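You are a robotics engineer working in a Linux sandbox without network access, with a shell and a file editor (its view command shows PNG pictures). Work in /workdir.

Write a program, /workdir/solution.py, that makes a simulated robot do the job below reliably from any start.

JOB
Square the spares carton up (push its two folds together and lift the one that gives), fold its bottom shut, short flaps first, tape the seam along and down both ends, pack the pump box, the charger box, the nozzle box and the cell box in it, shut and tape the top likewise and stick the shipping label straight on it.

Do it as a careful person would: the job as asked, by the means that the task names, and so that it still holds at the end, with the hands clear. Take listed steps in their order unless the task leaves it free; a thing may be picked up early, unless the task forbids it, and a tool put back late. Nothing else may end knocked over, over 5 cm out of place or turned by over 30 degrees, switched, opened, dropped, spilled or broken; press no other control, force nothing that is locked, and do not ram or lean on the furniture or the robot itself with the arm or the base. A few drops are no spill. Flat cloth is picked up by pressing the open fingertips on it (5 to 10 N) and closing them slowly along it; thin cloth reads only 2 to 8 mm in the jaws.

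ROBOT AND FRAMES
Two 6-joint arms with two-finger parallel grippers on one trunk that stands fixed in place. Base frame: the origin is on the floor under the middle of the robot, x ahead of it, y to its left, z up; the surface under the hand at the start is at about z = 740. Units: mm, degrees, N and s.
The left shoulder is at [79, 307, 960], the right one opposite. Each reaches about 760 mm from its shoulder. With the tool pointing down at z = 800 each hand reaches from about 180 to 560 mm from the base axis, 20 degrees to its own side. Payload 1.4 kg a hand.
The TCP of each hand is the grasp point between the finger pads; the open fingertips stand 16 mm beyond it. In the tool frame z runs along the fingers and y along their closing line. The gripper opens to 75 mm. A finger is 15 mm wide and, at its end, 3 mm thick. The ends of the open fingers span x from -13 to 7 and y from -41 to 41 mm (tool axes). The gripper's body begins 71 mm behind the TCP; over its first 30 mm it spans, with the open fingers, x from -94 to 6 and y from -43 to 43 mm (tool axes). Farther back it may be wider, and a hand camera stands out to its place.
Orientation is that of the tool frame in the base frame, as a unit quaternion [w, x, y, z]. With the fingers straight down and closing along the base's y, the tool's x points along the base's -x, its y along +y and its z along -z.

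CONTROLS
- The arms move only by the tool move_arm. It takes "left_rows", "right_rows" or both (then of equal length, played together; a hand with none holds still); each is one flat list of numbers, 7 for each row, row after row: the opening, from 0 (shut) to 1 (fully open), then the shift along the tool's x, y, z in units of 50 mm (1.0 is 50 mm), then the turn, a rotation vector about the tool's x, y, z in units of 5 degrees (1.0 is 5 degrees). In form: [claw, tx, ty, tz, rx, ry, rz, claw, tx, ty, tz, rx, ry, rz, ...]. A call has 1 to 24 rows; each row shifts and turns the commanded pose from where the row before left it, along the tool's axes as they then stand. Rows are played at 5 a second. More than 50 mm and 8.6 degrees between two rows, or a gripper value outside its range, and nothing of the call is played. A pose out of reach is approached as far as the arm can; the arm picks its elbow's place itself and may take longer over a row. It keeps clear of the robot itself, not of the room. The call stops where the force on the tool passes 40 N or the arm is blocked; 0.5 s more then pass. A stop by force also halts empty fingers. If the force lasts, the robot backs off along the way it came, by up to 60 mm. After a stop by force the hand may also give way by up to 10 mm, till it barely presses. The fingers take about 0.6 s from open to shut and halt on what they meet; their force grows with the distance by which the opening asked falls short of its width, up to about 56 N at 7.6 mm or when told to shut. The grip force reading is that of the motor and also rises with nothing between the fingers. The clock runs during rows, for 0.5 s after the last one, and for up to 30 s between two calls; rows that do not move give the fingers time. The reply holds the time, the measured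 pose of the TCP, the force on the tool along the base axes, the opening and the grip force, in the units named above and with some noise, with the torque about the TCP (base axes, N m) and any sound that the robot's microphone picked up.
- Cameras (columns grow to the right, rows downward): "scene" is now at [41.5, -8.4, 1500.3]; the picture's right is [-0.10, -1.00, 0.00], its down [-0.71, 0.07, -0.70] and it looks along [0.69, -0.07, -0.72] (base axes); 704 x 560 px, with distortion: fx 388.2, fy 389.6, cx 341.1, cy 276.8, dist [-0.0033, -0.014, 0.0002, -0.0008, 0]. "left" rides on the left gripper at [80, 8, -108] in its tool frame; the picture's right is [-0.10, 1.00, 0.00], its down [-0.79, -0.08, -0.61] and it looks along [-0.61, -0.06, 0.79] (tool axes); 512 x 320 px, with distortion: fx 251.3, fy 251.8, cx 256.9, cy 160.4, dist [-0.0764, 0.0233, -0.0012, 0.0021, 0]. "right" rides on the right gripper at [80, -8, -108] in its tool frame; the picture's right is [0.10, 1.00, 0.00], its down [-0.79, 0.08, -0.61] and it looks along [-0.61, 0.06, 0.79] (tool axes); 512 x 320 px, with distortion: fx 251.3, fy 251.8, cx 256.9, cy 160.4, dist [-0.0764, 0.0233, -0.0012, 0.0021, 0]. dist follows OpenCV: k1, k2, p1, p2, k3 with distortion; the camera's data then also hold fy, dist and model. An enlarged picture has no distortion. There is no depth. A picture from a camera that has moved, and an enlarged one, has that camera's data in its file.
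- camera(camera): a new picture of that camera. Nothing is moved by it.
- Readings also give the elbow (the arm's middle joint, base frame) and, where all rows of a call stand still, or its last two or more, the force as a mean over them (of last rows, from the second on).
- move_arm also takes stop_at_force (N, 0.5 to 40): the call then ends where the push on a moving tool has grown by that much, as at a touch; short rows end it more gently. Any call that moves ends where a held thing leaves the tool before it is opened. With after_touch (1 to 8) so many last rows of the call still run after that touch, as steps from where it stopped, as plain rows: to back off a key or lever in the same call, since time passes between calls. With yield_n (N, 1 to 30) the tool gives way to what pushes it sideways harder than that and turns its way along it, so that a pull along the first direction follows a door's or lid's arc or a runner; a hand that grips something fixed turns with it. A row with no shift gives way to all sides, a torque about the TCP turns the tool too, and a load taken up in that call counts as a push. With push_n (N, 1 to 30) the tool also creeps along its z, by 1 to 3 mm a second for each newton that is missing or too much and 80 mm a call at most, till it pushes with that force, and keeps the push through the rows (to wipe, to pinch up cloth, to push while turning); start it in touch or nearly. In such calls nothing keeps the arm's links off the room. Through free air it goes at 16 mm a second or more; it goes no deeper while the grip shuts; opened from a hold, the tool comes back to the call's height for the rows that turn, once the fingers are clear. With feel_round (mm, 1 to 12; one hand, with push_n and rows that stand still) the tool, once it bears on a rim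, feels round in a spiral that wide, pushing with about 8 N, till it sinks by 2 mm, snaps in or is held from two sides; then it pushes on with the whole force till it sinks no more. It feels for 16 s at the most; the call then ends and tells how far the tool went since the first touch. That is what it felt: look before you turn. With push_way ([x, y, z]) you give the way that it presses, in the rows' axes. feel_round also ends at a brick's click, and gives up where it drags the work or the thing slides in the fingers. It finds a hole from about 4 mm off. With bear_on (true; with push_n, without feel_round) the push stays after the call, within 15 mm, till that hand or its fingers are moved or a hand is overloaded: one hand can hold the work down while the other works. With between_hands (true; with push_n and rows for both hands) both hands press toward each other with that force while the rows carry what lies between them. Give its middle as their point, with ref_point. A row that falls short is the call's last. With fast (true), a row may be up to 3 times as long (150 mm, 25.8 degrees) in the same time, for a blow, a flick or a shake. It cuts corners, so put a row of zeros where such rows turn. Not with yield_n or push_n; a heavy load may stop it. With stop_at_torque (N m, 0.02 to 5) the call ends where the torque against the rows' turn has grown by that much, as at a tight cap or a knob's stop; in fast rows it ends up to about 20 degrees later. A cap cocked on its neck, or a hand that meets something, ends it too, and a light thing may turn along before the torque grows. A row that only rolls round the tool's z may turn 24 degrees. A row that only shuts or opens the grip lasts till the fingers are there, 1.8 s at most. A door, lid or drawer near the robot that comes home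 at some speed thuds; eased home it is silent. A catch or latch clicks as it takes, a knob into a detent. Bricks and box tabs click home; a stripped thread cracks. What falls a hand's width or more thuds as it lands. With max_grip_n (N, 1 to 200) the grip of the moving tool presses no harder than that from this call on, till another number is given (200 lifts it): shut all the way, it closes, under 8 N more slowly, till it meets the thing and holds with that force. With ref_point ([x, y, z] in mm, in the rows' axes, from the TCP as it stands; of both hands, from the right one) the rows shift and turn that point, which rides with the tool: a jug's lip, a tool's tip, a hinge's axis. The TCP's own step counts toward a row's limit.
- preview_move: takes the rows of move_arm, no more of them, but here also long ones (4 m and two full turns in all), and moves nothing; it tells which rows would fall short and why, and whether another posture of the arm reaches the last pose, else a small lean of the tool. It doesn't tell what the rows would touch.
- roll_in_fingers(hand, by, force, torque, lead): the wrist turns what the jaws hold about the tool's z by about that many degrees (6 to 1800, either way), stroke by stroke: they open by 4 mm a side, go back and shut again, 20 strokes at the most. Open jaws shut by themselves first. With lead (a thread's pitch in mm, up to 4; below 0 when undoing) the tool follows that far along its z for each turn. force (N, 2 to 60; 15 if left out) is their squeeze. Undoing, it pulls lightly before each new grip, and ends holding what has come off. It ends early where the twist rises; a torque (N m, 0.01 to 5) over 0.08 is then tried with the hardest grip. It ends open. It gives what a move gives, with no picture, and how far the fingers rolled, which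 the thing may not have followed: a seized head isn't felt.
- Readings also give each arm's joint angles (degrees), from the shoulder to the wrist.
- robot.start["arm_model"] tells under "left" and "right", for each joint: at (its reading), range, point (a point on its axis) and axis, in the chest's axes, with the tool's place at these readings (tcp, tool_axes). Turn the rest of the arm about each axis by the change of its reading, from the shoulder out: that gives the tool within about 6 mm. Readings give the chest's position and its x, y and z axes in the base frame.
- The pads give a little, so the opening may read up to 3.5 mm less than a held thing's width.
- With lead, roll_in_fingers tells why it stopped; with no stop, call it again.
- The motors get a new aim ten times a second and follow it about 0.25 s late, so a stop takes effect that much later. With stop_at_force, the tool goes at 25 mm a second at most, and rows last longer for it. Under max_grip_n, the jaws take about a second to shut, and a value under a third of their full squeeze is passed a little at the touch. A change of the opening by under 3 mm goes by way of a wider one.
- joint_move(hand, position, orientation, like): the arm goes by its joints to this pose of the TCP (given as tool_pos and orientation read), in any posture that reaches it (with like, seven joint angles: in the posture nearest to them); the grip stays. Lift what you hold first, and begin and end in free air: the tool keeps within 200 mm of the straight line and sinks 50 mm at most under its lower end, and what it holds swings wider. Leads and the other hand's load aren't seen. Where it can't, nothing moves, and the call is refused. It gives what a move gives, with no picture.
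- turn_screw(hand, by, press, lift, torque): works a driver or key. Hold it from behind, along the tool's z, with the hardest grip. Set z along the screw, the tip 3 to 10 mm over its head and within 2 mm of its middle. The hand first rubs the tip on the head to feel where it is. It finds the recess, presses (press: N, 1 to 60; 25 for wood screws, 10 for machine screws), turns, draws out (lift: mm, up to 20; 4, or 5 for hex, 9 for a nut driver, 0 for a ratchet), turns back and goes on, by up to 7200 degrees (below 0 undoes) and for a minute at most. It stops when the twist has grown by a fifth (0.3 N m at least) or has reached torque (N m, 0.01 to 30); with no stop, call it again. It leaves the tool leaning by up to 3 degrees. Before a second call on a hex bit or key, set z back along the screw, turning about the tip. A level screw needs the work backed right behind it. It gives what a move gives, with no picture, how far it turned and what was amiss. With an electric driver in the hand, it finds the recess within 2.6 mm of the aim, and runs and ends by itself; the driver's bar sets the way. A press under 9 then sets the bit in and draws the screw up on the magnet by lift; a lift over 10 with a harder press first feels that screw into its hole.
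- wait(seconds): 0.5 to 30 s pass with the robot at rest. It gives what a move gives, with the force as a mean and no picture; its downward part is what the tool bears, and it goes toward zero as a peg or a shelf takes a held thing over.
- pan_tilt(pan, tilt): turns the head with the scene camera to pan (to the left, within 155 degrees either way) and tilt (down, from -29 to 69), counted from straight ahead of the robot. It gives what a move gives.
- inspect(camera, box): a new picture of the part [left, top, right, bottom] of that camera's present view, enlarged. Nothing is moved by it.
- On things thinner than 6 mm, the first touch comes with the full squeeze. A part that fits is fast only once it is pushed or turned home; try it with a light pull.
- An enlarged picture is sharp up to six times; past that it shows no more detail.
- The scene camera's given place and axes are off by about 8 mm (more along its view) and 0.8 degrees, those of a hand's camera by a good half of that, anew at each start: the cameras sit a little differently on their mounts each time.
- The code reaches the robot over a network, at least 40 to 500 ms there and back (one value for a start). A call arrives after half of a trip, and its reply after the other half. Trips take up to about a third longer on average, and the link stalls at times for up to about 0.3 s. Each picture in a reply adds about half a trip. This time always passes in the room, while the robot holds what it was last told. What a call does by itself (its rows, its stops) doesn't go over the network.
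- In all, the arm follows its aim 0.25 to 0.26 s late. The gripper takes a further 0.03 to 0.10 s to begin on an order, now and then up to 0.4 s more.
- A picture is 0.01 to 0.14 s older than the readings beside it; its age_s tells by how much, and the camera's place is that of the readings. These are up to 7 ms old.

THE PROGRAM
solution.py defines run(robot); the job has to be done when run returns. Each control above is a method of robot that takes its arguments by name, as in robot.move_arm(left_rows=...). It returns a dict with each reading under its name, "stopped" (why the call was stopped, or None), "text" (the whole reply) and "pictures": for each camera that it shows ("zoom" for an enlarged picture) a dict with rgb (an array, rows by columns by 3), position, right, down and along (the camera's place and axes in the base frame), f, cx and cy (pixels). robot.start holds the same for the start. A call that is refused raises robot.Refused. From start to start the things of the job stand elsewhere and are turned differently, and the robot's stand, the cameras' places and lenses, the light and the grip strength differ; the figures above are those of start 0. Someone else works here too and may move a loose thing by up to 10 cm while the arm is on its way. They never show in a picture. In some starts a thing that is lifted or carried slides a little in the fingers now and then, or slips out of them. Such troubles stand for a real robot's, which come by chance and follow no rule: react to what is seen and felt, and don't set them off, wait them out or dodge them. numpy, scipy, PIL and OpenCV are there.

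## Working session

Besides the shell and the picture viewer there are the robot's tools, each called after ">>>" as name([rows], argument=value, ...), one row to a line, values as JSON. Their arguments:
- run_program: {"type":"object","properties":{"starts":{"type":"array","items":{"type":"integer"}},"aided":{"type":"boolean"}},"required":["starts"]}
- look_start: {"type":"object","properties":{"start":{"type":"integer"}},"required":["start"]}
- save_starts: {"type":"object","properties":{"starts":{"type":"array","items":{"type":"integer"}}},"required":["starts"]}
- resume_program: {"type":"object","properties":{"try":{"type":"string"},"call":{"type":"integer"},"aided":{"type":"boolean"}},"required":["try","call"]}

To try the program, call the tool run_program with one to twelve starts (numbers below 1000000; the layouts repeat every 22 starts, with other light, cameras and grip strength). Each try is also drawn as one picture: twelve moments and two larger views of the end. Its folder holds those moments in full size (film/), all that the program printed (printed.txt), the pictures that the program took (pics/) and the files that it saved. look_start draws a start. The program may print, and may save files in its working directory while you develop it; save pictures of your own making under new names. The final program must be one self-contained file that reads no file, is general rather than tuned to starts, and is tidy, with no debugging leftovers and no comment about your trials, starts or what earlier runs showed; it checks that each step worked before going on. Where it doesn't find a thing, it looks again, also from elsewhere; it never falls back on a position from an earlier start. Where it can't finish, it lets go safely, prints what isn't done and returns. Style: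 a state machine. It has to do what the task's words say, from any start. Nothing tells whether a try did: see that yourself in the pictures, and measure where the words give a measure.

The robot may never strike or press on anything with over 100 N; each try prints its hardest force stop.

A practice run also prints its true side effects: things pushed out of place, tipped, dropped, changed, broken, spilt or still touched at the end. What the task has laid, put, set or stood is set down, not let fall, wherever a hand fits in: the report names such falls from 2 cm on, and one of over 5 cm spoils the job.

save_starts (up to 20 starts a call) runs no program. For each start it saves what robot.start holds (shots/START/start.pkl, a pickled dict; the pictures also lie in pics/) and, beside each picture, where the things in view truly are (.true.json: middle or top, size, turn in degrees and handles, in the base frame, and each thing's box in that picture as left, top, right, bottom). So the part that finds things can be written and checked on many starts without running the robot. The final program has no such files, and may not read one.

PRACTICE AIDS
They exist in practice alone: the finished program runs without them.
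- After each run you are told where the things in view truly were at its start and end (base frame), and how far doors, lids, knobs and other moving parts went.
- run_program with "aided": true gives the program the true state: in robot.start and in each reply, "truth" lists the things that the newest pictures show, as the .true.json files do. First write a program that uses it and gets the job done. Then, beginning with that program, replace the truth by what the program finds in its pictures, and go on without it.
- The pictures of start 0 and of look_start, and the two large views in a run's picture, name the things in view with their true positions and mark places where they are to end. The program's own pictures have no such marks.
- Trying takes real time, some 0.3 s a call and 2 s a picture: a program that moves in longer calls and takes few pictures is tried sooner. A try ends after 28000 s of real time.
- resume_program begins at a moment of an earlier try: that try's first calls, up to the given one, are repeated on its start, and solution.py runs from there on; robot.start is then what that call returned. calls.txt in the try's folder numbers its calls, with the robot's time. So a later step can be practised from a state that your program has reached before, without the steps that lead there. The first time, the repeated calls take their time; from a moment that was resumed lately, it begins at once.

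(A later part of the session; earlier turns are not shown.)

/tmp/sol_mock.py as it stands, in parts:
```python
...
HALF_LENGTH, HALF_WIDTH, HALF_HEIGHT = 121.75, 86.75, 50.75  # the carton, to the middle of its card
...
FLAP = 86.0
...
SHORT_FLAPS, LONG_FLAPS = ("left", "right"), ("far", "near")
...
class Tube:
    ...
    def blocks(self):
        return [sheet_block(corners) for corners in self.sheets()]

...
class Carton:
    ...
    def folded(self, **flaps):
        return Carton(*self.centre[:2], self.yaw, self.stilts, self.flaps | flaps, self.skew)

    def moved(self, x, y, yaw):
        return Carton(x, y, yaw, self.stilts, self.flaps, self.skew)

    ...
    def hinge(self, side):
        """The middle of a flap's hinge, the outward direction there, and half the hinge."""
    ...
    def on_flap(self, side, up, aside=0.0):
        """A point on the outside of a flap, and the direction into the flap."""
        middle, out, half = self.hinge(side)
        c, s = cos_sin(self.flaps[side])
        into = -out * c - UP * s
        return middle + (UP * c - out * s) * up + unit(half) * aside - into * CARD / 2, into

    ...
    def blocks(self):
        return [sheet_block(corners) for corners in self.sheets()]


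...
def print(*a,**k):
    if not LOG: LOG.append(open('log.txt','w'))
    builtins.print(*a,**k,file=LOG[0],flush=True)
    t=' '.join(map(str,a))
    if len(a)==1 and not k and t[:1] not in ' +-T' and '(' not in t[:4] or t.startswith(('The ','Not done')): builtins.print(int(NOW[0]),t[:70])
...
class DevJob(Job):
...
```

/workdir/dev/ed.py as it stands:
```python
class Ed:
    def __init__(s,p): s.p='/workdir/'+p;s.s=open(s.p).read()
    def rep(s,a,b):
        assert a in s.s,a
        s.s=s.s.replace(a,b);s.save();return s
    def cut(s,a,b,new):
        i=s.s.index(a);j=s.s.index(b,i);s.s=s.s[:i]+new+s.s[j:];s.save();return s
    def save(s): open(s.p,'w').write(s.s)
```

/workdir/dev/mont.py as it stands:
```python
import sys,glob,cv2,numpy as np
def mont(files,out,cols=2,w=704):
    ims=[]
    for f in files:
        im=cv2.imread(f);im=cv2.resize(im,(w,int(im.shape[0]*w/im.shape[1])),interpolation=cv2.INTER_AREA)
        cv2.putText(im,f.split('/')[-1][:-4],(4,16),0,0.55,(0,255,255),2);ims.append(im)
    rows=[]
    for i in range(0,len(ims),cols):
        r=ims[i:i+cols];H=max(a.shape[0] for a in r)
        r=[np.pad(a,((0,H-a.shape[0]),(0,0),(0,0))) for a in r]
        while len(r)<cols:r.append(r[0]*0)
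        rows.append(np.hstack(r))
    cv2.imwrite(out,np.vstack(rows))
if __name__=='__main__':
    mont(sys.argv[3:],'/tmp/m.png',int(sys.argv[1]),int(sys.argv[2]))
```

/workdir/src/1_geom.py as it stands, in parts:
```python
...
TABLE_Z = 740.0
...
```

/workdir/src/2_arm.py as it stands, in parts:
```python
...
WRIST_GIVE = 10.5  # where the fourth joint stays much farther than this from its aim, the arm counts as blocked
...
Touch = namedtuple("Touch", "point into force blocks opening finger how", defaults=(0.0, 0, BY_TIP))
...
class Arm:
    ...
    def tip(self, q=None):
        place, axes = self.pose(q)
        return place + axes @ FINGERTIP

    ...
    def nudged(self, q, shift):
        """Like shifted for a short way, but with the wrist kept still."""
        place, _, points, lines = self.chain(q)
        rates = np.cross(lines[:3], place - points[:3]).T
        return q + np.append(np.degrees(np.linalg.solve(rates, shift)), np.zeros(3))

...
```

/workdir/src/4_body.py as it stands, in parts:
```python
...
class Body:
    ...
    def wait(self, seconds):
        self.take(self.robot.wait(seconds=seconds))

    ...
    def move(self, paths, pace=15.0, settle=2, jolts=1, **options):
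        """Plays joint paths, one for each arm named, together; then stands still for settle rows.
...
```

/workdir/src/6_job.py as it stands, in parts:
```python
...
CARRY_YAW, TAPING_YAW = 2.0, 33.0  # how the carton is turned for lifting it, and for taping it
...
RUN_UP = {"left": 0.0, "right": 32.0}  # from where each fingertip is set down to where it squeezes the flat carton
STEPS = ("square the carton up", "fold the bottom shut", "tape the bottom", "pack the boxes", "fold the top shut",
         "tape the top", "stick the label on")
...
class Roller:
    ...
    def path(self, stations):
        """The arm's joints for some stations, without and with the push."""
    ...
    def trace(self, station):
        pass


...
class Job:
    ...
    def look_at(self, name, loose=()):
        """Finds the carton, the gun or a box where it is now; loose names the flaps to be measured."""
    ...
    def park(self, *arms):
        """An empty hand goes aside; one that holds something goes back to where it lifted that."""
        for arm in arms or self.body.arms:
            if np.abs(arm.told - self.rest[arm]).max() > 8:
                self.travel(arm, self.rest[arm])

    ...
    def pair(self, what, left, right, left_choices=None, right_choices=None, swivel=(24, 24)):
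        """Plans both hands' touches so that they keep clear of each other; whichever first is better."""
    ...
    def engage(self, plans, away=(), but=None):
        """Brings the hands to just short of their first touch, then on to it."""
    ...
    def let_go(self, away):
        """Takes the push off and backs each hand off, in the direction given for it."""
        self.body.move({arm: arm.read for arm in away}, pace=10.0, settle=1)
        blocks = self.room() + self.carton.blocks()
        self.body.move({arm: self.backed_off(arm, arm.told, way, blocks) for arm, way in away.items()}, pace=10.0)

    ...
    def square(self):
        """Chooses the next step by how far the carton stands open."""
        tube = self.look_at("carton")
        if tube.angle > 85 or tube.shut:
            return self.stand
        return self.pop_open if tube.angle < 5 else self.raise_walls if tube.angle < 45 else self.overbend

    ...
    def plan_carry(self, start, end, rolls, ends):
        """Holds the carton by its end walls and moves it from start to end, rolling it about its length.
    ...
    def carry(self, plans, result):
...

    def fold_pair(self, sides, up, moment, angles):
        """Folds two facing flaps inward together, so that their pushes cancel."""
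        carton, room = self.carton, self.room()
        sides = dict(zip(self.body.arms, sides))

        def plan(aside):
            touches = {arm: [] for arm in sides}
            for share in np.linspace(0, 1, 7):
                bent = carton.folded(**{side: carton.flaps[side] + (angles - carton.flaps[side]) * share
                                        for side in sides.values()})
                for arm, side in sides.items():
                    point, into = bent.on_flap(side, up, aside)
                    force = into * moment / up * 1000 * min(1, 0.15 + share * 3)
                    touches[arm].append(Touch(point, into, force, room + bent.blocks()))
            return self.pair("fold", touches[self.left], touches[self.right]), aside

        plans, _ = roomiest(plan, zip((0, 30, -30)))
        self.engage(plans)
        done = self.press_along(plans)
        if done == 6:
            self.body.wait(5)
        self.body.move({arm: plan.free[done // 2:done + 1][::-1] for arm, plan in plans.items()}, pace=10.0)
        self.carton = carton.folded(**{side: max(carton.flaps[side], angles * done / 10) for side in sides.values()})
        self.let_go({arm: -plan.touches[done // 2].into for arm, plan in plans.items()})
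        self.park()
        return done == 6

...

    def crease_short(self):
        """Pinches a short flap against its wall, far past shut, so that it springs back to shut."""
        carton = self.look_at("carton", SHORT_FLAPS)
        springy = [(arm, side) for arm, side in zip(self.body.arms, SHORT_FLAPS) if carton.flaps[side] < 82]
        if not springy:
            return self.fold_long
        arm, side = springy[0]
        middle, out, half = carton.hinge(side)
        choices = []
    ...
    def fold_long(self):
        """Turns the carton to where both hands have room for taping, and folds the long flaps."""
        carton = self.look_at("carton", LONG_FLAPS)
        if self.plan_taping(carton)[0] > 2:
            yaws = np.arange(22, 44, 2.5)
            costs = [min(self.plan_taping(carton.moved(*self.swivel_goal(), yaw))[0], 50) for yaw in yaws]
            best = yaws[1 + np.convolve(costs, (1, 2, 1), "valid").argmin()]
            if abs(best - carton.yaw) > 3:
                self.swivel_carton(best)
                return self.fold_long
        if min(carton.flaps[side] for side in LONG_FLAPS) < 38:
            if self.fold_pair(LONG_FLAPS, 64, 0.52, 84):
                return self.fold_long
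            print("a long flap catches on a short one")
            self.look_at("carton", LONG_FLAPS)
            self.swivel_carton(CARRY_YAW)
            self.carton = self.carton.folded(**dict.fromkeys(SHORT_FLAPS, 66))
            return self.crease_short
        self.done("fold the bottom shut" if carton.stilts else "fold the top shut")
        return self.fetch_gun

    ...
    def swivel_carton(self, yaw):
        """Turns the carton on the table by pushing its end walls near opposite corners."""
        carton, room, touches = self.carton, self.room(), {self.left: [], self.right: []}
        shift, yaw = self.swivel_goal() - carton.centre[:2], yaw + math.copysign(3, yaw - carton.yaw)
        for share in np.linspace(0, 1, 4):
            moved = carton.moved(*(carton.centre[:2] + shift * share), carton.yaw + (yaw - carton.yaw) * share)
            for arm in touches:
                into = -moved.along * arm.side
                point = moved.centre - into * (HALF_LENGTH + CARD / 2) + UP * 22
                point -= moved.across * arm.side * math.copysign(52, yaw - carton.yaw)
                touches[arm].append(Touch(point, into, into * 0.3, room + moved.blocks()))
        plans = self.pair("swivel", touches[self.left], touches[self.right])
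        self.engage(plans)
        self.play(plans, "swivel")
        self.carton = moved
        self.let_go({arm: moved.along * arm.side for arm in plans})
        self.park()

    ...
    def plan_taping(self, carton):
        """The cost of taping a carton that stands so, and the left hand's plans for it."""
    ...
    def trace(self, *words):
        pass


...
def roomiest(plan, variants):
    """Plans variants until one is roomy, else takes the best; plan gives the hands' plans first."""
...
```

View /tmp/m.png

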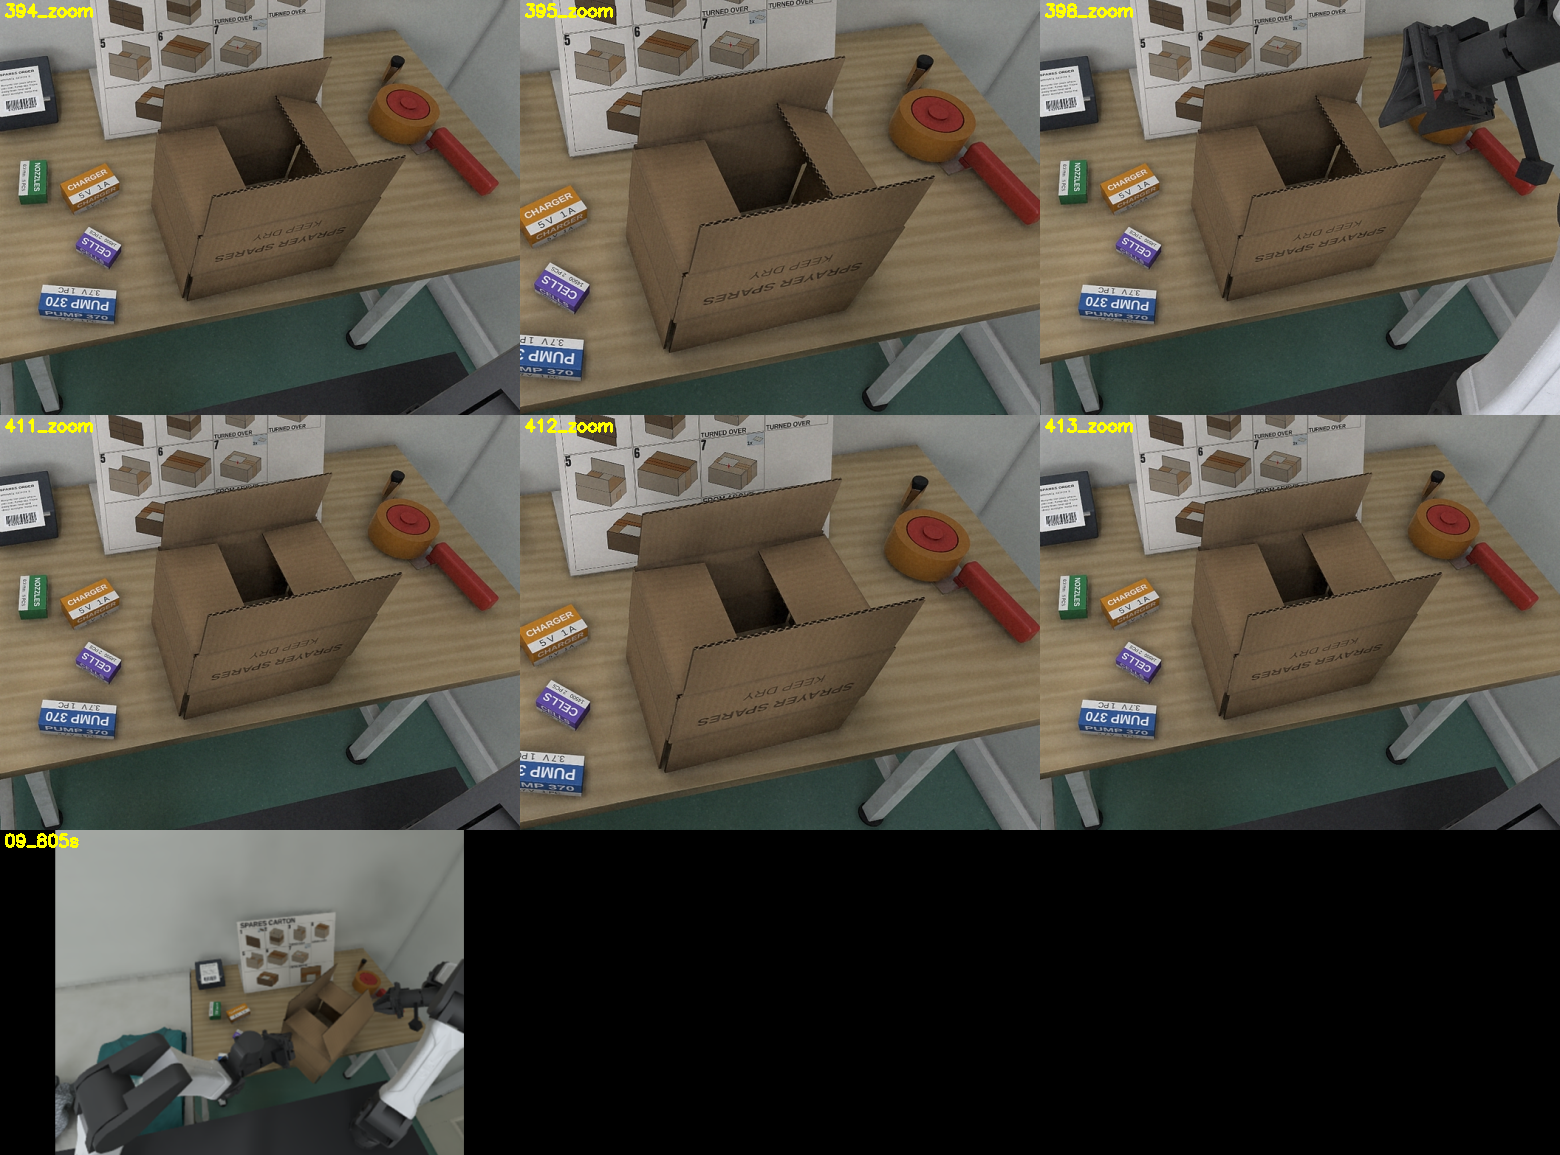

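```bash
cd /workdir; cat > dev/exp_pics.py <<'EOF'

_tr=DevJob.trace
def _trace(s,*w):
    _tr(s,*w)
    if w[0]=='fold':
        print('      tips',*[a.tip() for a in s.body.arms],*[np.round(a.told-a.read) for a in s.body.arms])
        s.body.robot.inspect(camera='scene',box=[200,150,560,440])
DevJob.trace=_trace
EOF
python3 dev/build.py at=092_start8:fold_long:1 VERBOSE=fold MAXREP=1 x=exp_pics.py
```

```text
resume 092_start8 call 383 711.8 711.8
```

>>> resume_program(try="092_start8", call=383, aided=true)

```text
start 8: the program ran to its end; ended at 780 s after 31 calls; force stops 0; side effects: none; picture: runs/093_start8/film.png
truly, at the start (base frame, mm): spares carton middle [404.0, -274.0, 742.0], turned -86.0 degrees; pump box middle [347.0, -13.0, 757.0], turned 74.0 degrees; spares carton inside top [360.0, -278.0, 828.0], turned -86.0 degrees; charger box middle [539.0, -60.0, 757.0], turned -71.0 degrees; nozzle box middle [573.0, 29.0, 754.0], turned 173.0 degrees; cell box middle [432.0, -56.0, 751.0], turned 47.0 degrees; shipping label middle [731.0, 32.0, 815.0], turned -89.0 degrees; spares carton left bottom flap middle [312.0, -246.0, 749.0], turned to 0.0 degrees (shut 90.0, open 0.0); spares carton front bottom flap middle [311.0, -282.0, 742.0], turned to 0.0 degrees (shut 90.0, open 0.0); folded teal t-shirt middle [357.0, 296.0, 769.0], turned -89.0 degrees; spares carton left wall middle [401.0, -239.0, 749.0], turned to 2.0 degrees (shut 90.0, open 0.0); folded teal t-shirt middle [365.0, 287.0, 749.0], turned -91.0 degrees; spares carton left top flap middle [491.0, -232.0, 749.0], turned to 0.0 degrees (shut 90.0, open 0.0); spares carton back bottom flap middle [324.0, -451.0, 752.0], turned to 0.0 degrees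 (shut 90.0, open 0.0); spares carton front top flap middle [498.0, -267.0, 742.0], turned to 0.0 degrees (shut 90.0, open 0.0); spares carton back wall middle [417.0, -444.0, 752.0], turned to 178.0 degrees (shut 90.0, open 0.0)
truly, at the end (base frame, mm): spares carton middle [285.0, -377.0, 876.0], turned -45.0 degrees; pump box middle [347.0, -13.0, 757.0], turned 74.0 degrees; spares carton inside top [346.0, -315.0, 921.0], turned -45.0 degrees; charger box middle [539.0, -60.0, 757.0], turned -71.0 degrees; nozzle box middle [573.0, 29.0, 754.0], turned 173.0 degrees; cell box middle [432.0, -56.0, 751.0], turned 47.0 degrees; shipping label middle [731.0, 32.0, 815.0], turned -89.0 degrees; spares carton front bottom flap middle [304.0, -358.0, 961.0], turned to 38.6 degrees (shut 90.0, open 0.0); spares carton front top flap middle [286.0, -377.0, 783.0], turned to 1.2 degrees (shut 90.0, open 0.0); spares carton right bottom flap middle [406.0, -372.0, 921.0], turned to 93.1 degrees (shut 90.0, open 0.0); spares carton right wall middle [435.0, -403.0, 876.0], turned to 87.7 degrees (shut 90.0, open 0.0); spares carton left bottom flap middle [291.0, -263.0, 921.0], turned to 92.8 degrees (shut 90.0, open 0.0); spares carton right top flap middle [435.0, -403.0, 787.0], turned to -0.0 degrees (shut 90.0, open 0.0); spares carton left wall middle [262.0, -232.0, 876.0], turned to 87.7 degrees (shut 90.0, open 0.0)
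truly, parts that move: spares carton left bottom flap turns from 90 (shut) to 0 (open) degrees: 0 at the start, 0 to 155.4 on the way, 92.8 at the end; spares carton front bottom flap turns from 90 (shut) to 0 (open) degrees: 0 at the start, 0 to 70.3 on the way, 38.6 at the end; spares carton left wall turns from 90 (shut) to 0 (open) degrees: 2 at the start, 2 to 135 on the way, 87.7 at the end; spares carton left top flap turns from 90 (shut) to 0 (open) degrees: 0 at the start, 0 to 0 on the way, 0 at the end; spares carton back bottom flap turns from 90 (shut) to 0 (open) degrees: 0 at the start, 0 to 15.1 on the way, 3.1 at the end; spares carton front top flap turns from 90 (shut) to 0 (open) degrees: 0 at the start, 0 to 8.2 on the way, 1.2 at the end; spares carton back wall turns from 90 (shut) to 0 (open) degrees: 178 at the start, 45 to 178 on the way, 92.3 at the end; spares carton back top flap turns from 90 (shut) to 0 (open) degrees: 0 at the start, -1.5 to 1.7 on the way, -0.3 at the end
779 too many fold_long
```

```bash
cd /workdir; cat runs/093_start8/log.txt | cut -c1-200; python3 dev/mont.py 3 520 $(ls -v runs/093_start8/pics/*.png | tail -6) && echo ok
```

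```text
resume 711.8 714.0 fold_long
== fold_long 714
  see carton [ 414.2 -279.8] yaw 27.9 l 88 r 95 f -1 n 1 err [-2 -3  0 -5  2 -1  1]
  plan fold l 0.79 (-87,0)-(-67,29) r 0.05 (12,29)-(16,48)
    fold 1 0.0 0.0 l[-4.3 -3.8 -1.1] r[ 9.9  4.1 -3.7] [340.0, -318.0, 876.0] y-62 t90 bbf=11.2 fbf=12 lbf=92.8 lw=91.1 rbf=93.2
      tips [ 485.2 -238.7  983.9] [ 347.  -314.1  992.7] [ 3.  0. -0.  2. -3. -0.] [ 1.  1.  1. -2. -0.  1.]
    fold 2 0.2 0.4 l[-7.  -3.8 -2.2] r[ 9.2  4.7 -4.3] [328.0, -323.0, 876.0] y-64 t90 bbf=14.2 fbf=36.6 ftf=5.6 lbf=92.8 lw=92.1 rbf=93.1
      tips [ 473.5 -246.3  969.7] [ 359.2 -307.9  981.5] [ 4.  1.  1.  3. -6.  0.] [ 1.  1.  1. -2. -1.  0.]
    fold 3 -0.7 0.5 l[-6.9 -1.8 -2.5] r[ 7.   3.5 -4.9] [320.0, -323.0, 876.0] y-65 t90 bbf=9.1 fbf=55.9 ftf=5.9 lbf=92.8 lw=92.1 rbf=93.1
      tips [ 472.5 -247.8  956.2] [ 365.8 -301.8  965.6] [ 4.  1.  2.  5. -6.  1.] [ 1.  1.  0. -2. -0.  1.]
    fold 4 -1.4 0.0 l[-4.5 -4.2 -4.7] r[ 5.5  3.  -5.4] [317.0, -325.0, 876.0] y-63 t90 bbf=15.1 fbf=70.3 ftf=8.2 lbf=92.8 lw=91.8 rbf=93.1
      tips [ 465.  -248.4  954.8] [ 369.7 -298.7  950.7] [ 3.  2.  2.  5. -4. -0.] [ 1.  1.  0. -2. -0.  1.]
    fold 5 -1.4 -1.0 l[-0.1 -0.1 -0. ] r[ 2.8  1.8 -4.5] [284.0, -378.0, 876.0] y-44 t90 bbf=3.2 fbf=57.4 lbf=92.8 lw=87.7 rbf=93.1
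      tips [ 406.7 -249.   886.9] [ 379.2 -294.4  939.3] [ 0. -0.  0.  0. -0.  0.] [0. 1. 1. 0. 0. 0.]
    fold 6 -3.0 -2.8 l[-0.1  0.6  0.8] r[ 3.1  1.7 -5.5] [284.0, -378.0, 876.0] y-44 t90 bbf=3.2 fbf=64.8 lbf=92.8 lw=87.7 rbf=93.1
      tips [ 416.7 -248.9  879.2] [ 383.2 -290.8  930. ] [-0. -0.  0. -0.  0. -0.] [-0.  1.  1.  0.  1.  0.]
too many fold_long
ok
```

View /tmp/m.png

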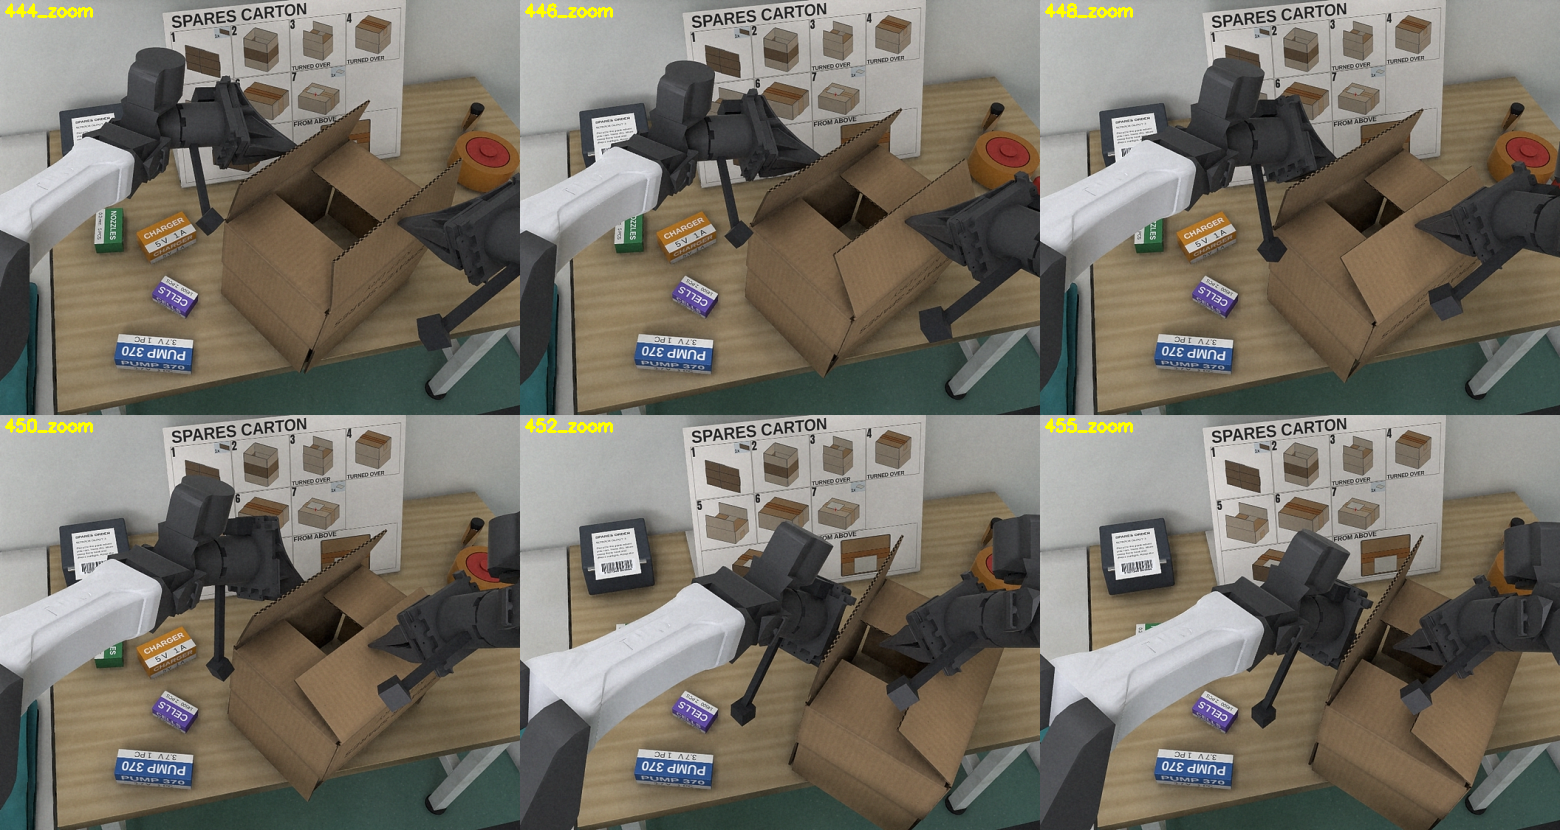

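```bash
cd /workdir; cat > /tmp/e.py <<'EOF'
import sys; sys.path.insert(0,'dev')
from ed import Ed
e=Ed('src/6_job.py')
e.cut('    def fold_pair(self, sides, up, moment, angles):','    def crease_short(self):','''    def fetch_back(self):
        """Lifts the standing carton back to its spot if it has strayed from that; tells whether it has."""
        carton = self.carton
        if np.linalg.norm(carton.centre[:2] - self.spot) < 45 or self.visits["fetching the carton back"] >= 6:
            return False
        self.visits["fetching the carton back"] += 1
        if abs(carton.yaw - CARRY_YAW) > 12:
            self.swivel_carton(CARRY_YAW)
        else:
            result = carton.moved(*self.spot, CARRY_YAW)
            self.carry(self.plan_carry((carton.centre, carton.yaw), (result.centre, result.yaw), (0, 0),
                                       (carton.centre[2] - TABLE_Z, HALF_HEIGHT + FLAP)), result)
        return True

    def fold_pair(self, sides, up, moment, angle):
        """Folds two facing flaps inward together, so that their pushes cancel; tells whether neither was caught.

        A flap that is ahead of the other is the weaker one, so it is pushed nearer its hinge.
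        """
        carton, room = self.carton, self.room()
        sides = dict(zip(self.body.arms, sides))
        least = min(carton.flaps[side] for side in sides.values())
        ups = {side: max(38, up - 0.6 * (carton.flaps[side] - least)) for side in sides.values()}

        def plan(aside):
            touches = {arm: [] for arm in sides}
            for share in FOLD_SHARES:
                bent = carton.folded(**{side: carton.flaps[side] + (angle - carton.flaps[side]) * share for side in ups})
                for arm, side in sides.items():
                    point, into = bent.on_flap(side, ups[side], aside)
                    force = into * moment / ups[side] * 1000 * min(1, 0.15 + share * 4)
                    touches[arm].append(Touch(point, into, force, room + bent.blocks()))
            return self.pair("fold", touches[self.left], touches[self.right]), aside

        plans, _ = roomiest(plan, zip((0, 30, -30)))
        self.engage(plans)
        done, caught = self.press_along(plans)
        if FOLD_SHARES[done] == 1:
            self.body.wait(5)
        self.body.move({arm: plan.free[done // 2:done + 1][::-1] for arm, plan in plans.items()}, pace=10.0)
        self.carton = carton.folded(**{side: max(carton.flaps[side], 0.6 * angle * FOLD_SHARES[done]) for side in ups})
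        self.let_go({arm: -plan.touches[done // 2].into for arm, plan in plans.items()})
        self.park()
        return not caught

    def press_along(self, plans):
        """Plays touches, pushing harder where a fingertip lags and bringing it back where it slides.

        Tells the last touch that was tried, and whether a fingertip was held up there.
        """
        extra, aim_off = dict.fromkeys(plans, 0.0), dict.fromkeys(plans, np.zeros(3))
        for k in range(1, len(plans[self.left].free)):
            for _ in range(4):
                aims, lags, slides = {}, [], []
                for arm, plan in plans.items():
                    touch = plan.touches[k]
                    give = arm.give(plan.free[k], touch.point, touch.force + touch.into * extra[arm])
                    aims[arm] = arm.nudged(plan.free[k], aim_off[arm]) + give * min(1, (WRIST_GIVE + 1.5) / abs(give[3]))
                self.body.move(aims, pace=8.0)
                for arm, plan in plans.items():
                    miss, into = arm.tip(plan.free[k]) - arm.tip(), plan.touches[k].into
                    slide = miss - into * (miss @ into)
                    extra[arm] = np.clip(extra[arm] + miss @ into / 5, -3, 6)
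                    aim_off[arm] = (aim_off[arm] + 0.7 * slide).clip(-22, 22)
                    lags.append(miss @ into)
                    slides.append(np.linalg.norm(slide))
                self.trace("fold", k, *lags, *slides)
                if max(lags) < 6 and max(slides) < 6:
                    break
            if max(lags) > 15 or max(slides) > 18:
                break
        return k, max(lags) > 15

    def fold_short(self):
        carton = self.look_at("carton", SHORT_FLAPS)
        if self.fetch_back():
            return self.fold_short
        if min(carton.flaps[side] for side in SHORT_FLAPS) < 45:
            self.fold_pair(SHORT_FLAPS, 60, 0.22, 110)
            return self.fold_short
        return self.crease_short

''')
e.rep('''        carton = self.look_at("carton", LONG_FLAPS)
        if self.plan_taping(carton)[0] > 2:
''','''        carton = self.look_at("carton", LONG_FLAPS)
        if self.fetch_back():
            return self.fold_long
        if self.plan_taping(carton)[0] > 2:
''')
e.rep('if abs(best - carton.yaw) > 3:','if abs(best - carton.yaw) > 3 + self.visits["fold_long"] / 4:')
e.rep('yaw + math.copysign(3, yaw - carton.yaw)','yaw + np.clip((yaw - carton.yaw) / 8, -3, 3)')
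e.rep('''        self.look_at("carton")
        box, grips =''','''        self.look_at("carton")
        if self.fetch_back():
            return self.pack
        box, grips =''')
e.rep('STEPS = (','FOLD_SHARES = (0, 0.1, 0.21, 0.34, 0.5, 0.67, 0.84, 1)\nSTEPS = (')
EOF
python3 /tmp/e.py; python3 dev/build.py at=092_start8:fold_long:1 VERBOSE=fold MAXREP=1 x=exp_pics.py
```

```text
resume 092_start8 call 383 711.8 711.8
```

>>> resume_program(try="092_start8", call=383, aided=true)

```text
start 8: the program ran to its end; ended at 782 s after 33 calls; force stops 0; side effects: none; picture: runs/094_start8/film.png
truly, at the start (base frame, mm): spares carton middle [404.0, -274.0, 742.0], turned -86.0 degrees; pump box middle [347.0, -13.0, 757.0], turned 74.0 degrees; spares carton inside top [360.0, -278.0, 828.0], turned -86.0 degrees; charger box middle [539.0, -60.0, 757.0], turned -71.0 degrees; nozzle box middle [573.0, 29.0, 754.0], turned 173.0 degrees; cell box middle [432.0, -56.0, 751.0], turned 47.0 degrees; shipping label middle [731.0, 32.0, 815.0], turned -89.0 degrees; spares carton left bottom flap middle [312.0, -246.0, 749.0], turned to 0.0 degrees (shut 90.0, open 0.0); spares carton front bottom flap middle [311.0, -282.0, 742.0], turned to 0.0 degrees (shut 90.0, open 0.0); folded teal t-shirt middle [357.0, 296.0, 769.0], turned -89.0 degrees; spares carton left wall middle [401.0, -239.0, 749.0], turned to 2.0 degrees (shut 90.0, open 0.0); folded teal t-shirt middle [365.0, 287.0, 749.0], turned -91.0 degrees; spares carton left top flap middle [491.0, -232.0, 749.0], turned to 0.0 degrees (shut 90.0, open 0.0); spares carton back bottom flap middle [324.0, -451.0, 752.0], turned to 0.0 degrees (shut 90.0, open 0.0); spares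 carton front top flap middle [498.0, -267.0, 742.0], turned to 0.0 degrees (shut 90.0, open 0.0); spares carton back wall middle [417.0, -444.0, 752.0], turned to 178.0 degrees (shut 90.0, open 0.0)
truly, at the end (base frame, mm): spares carton middle [339.0, -316.0, 876.0], turned -62.0 degrees; pump box middle [347.0, -13.0, 757.0], turned 74.0 degrees; spares carton inside top [416.0, -276.0, 921.0], turned -62.0 degrees; charger box middle [539.0, -60.0, 757.0], turned -71.0 degrees; nozzle box middle [573.0, 29.0, 754.0], turned 173.0 degrees; cell box middle [432.0, -56.0, 751.0], turned 47.0 degrees; shipping label middle [731.0, 32.0, 815.0], turned -89.0 degrees; spares carton front bottom flap middle [369.0, -301.0, 955.0], turned to 49.7 degrees (shut 90.0, open 0.0); spares carton right bottom flap middle [452.0, -344.0, 921.0], turned to 93.1 degrees (shut 90.0, open 0.0); spares carton front top flap middle [339.0, -316.0, 783.0], turned to 0.1 degrees (shut 90.0, open 0.0)
truly, parts that move: spares carton left bottom flap turns from 90 (shut) to 0 (open) degrees: 0 at the start, 0 to 92.8 on the way, 92.8 at the end; spares carton front bottom flap turns from 90 (shut) to 0 (open) degrees: 0 at the start, 0 to 85.8 on the way, 49.7 at the end; spares carton left wall turns from 90 (shut) to 0 (open) degrees: 2 at the start, 2 to 91.6 on the way, 90.8 at the end; spares carton left top flap turns from 90 (shut) to 0 (open) degrees: 0 at the start, 0 to 0 on the way, 0 at the end; spares carton back bottom flap turns from 90 (shut) to 0 (open) degrees: 0 at the start, 0 to 90.4 on the way, 51.9 at the end; spares carton front top flap turns from 90 (shut) to 0 (open) degrees: 0 at the start, 0 to 3.1 on the way, 0.1 at the end; spares carton back wall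 turns from 90 (shut) to 0 (open) degrees: 178 at the start, 88.4 to 178 on the way, 89.2 at the end; spares carton right bottom flap turns from 90 (shut) to 0 (open) degrees: 93.2 at the start, 93.1 to 93.2 on the way, 93.1 at the end
782 too many fold_long
```

```bash
cd /workdir; cat runs/094_start8/log.txt | cut -c1-200
```

```text
resume 711.8 714.0 fold_long
== fold_long 714
  see carton [ 414.6 -279.8] yaw 27.9 l 88 r 95 f -0 n 1 err [-2 -3  0 -5  2  0  1]
  plan fold l 0.77 (-87,0)-(-67,29) r 0.05 (12,29)-(16,48)
    fold 1 -1.2 0.9 5.8 3.1 l[-3.7 -2.6 -0.6] r[ 8.   3.6 -2.6] [339.0, -318.0, 876.0] y-62 t90 bbf=8 fbf=8 lbf=92.8 lw=91.4 rbf=93.2
      tips [ 488.7 -238.5  986.1] [ 342.5 -317.3  993.7] [ 2. -0. -0.  1. -3. -0.] [ 0.  1.  0. -2. -1.  1.]
    fold 2 -3.4 -0.1 5.2 1.9 l[-6.2 -3.9 -2. ] r[ 9.1  4.2 -3.6] [338.0, -319.0, 876.0] y-62 t90 bbf=16.5 fbf=19.1 lbf=92.8 lw=91.4 rbf=93.2
      tips [ 477.9 -244.1  984.8] [ 352.4 -311.9  990.1] [ 4.  1.  0.  3. -5.  0.] [ 1.  1.  1. -2. -1.  1.]
    fold 3 -0.3 0.4 4.2 0.9 l[-5.9 -3.2 -2.4] r[ 9.4  4.1 -5.7] [337.0, -319.0, 876.0] y-62 t90 bbf=23.3 fbf=29.9 lbf=92.8 lw=91.4 rbf=93.2
      tips [ 472.  -249.9  983.7] [ 362.4 -307.3  985.1] [ 3.  1.  1.  3. -5.  0.] [ 1.  1.  1. -1.  1.  0.]
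    fold 4 -6.9 -1.5 4.4 1.3 l[-4.3 -1.4 -3.8] r[ 5.7  2.5 -5.8] [337.0, -319.0, 876.0] y-62 t90 bbf=43.6 fbf=44.3 lbf=92.8 lw=91.4 rbf=93.2
      tips [ 450.8 -259.4  978.9] [ 374.  -301.   974.6] [ 2.  1.  1.  5. -3. -0.] [ 0.  1.  1.  0.  1. -0.]
    fold 5 2.0 -2.4 1.5 1.8 l[-3.1 -1.  -4.4] r[ 3.8  1.7 -6.5] [337.0, -319.0, 876.0] y-62 t90 bbf=51.4 fbf=58 lbf=92.8 lw=91.4 rbf=93.2
      tips [ 449.8 -260.9  970.1] [ 383.2 -296.8  961.9] [ 2.  2.  1.  6. -2. -0.] [ 0.  2.  1.  1.  2. -0.]
    fold 6 3.5 -5.9 3.8 3.1 l[-2.1 -1.5 -5.4] r[ 1.5  0.6 -5.5] [336.0, -319.0, 876.0] y-62 t90 bbf=63.8 fbf=74.5 ftf=2.8 lbf=92.8 lw=91.4 rbf=93.2
      tips [ 443.3 -262.6  957.8] [ 388.9 -293.6  945.2] [ 1.  2.  2.  6. -2.  0.] [-0.  1.  1.  2.  2. -1.]
    fold 7 -5.6 -4.8 2.5 3.5 l[-0.9 -0.7 -5.4] r[ 2.7  1.2 -7.4] [336.0, -320.0, 876.0] y-62 t90 bbf=86 fbf=85.7 ftf=3.1 lbf=92.8 lw=91.4 rbf=93.2
      tips [ 433.6 -266.1  935.9] [ 390.8 -293.1  932.9] [ 1.  2.  3.  6. -0.  0.] [ 0.  2.  1.  2.  2. -1.]
too many fold_long
```

```bash
cd /workdir; python3 dev/build.py VERBOSE=pop,fold,table,down,pump RECOVER=6
```

```text
(no output)
```

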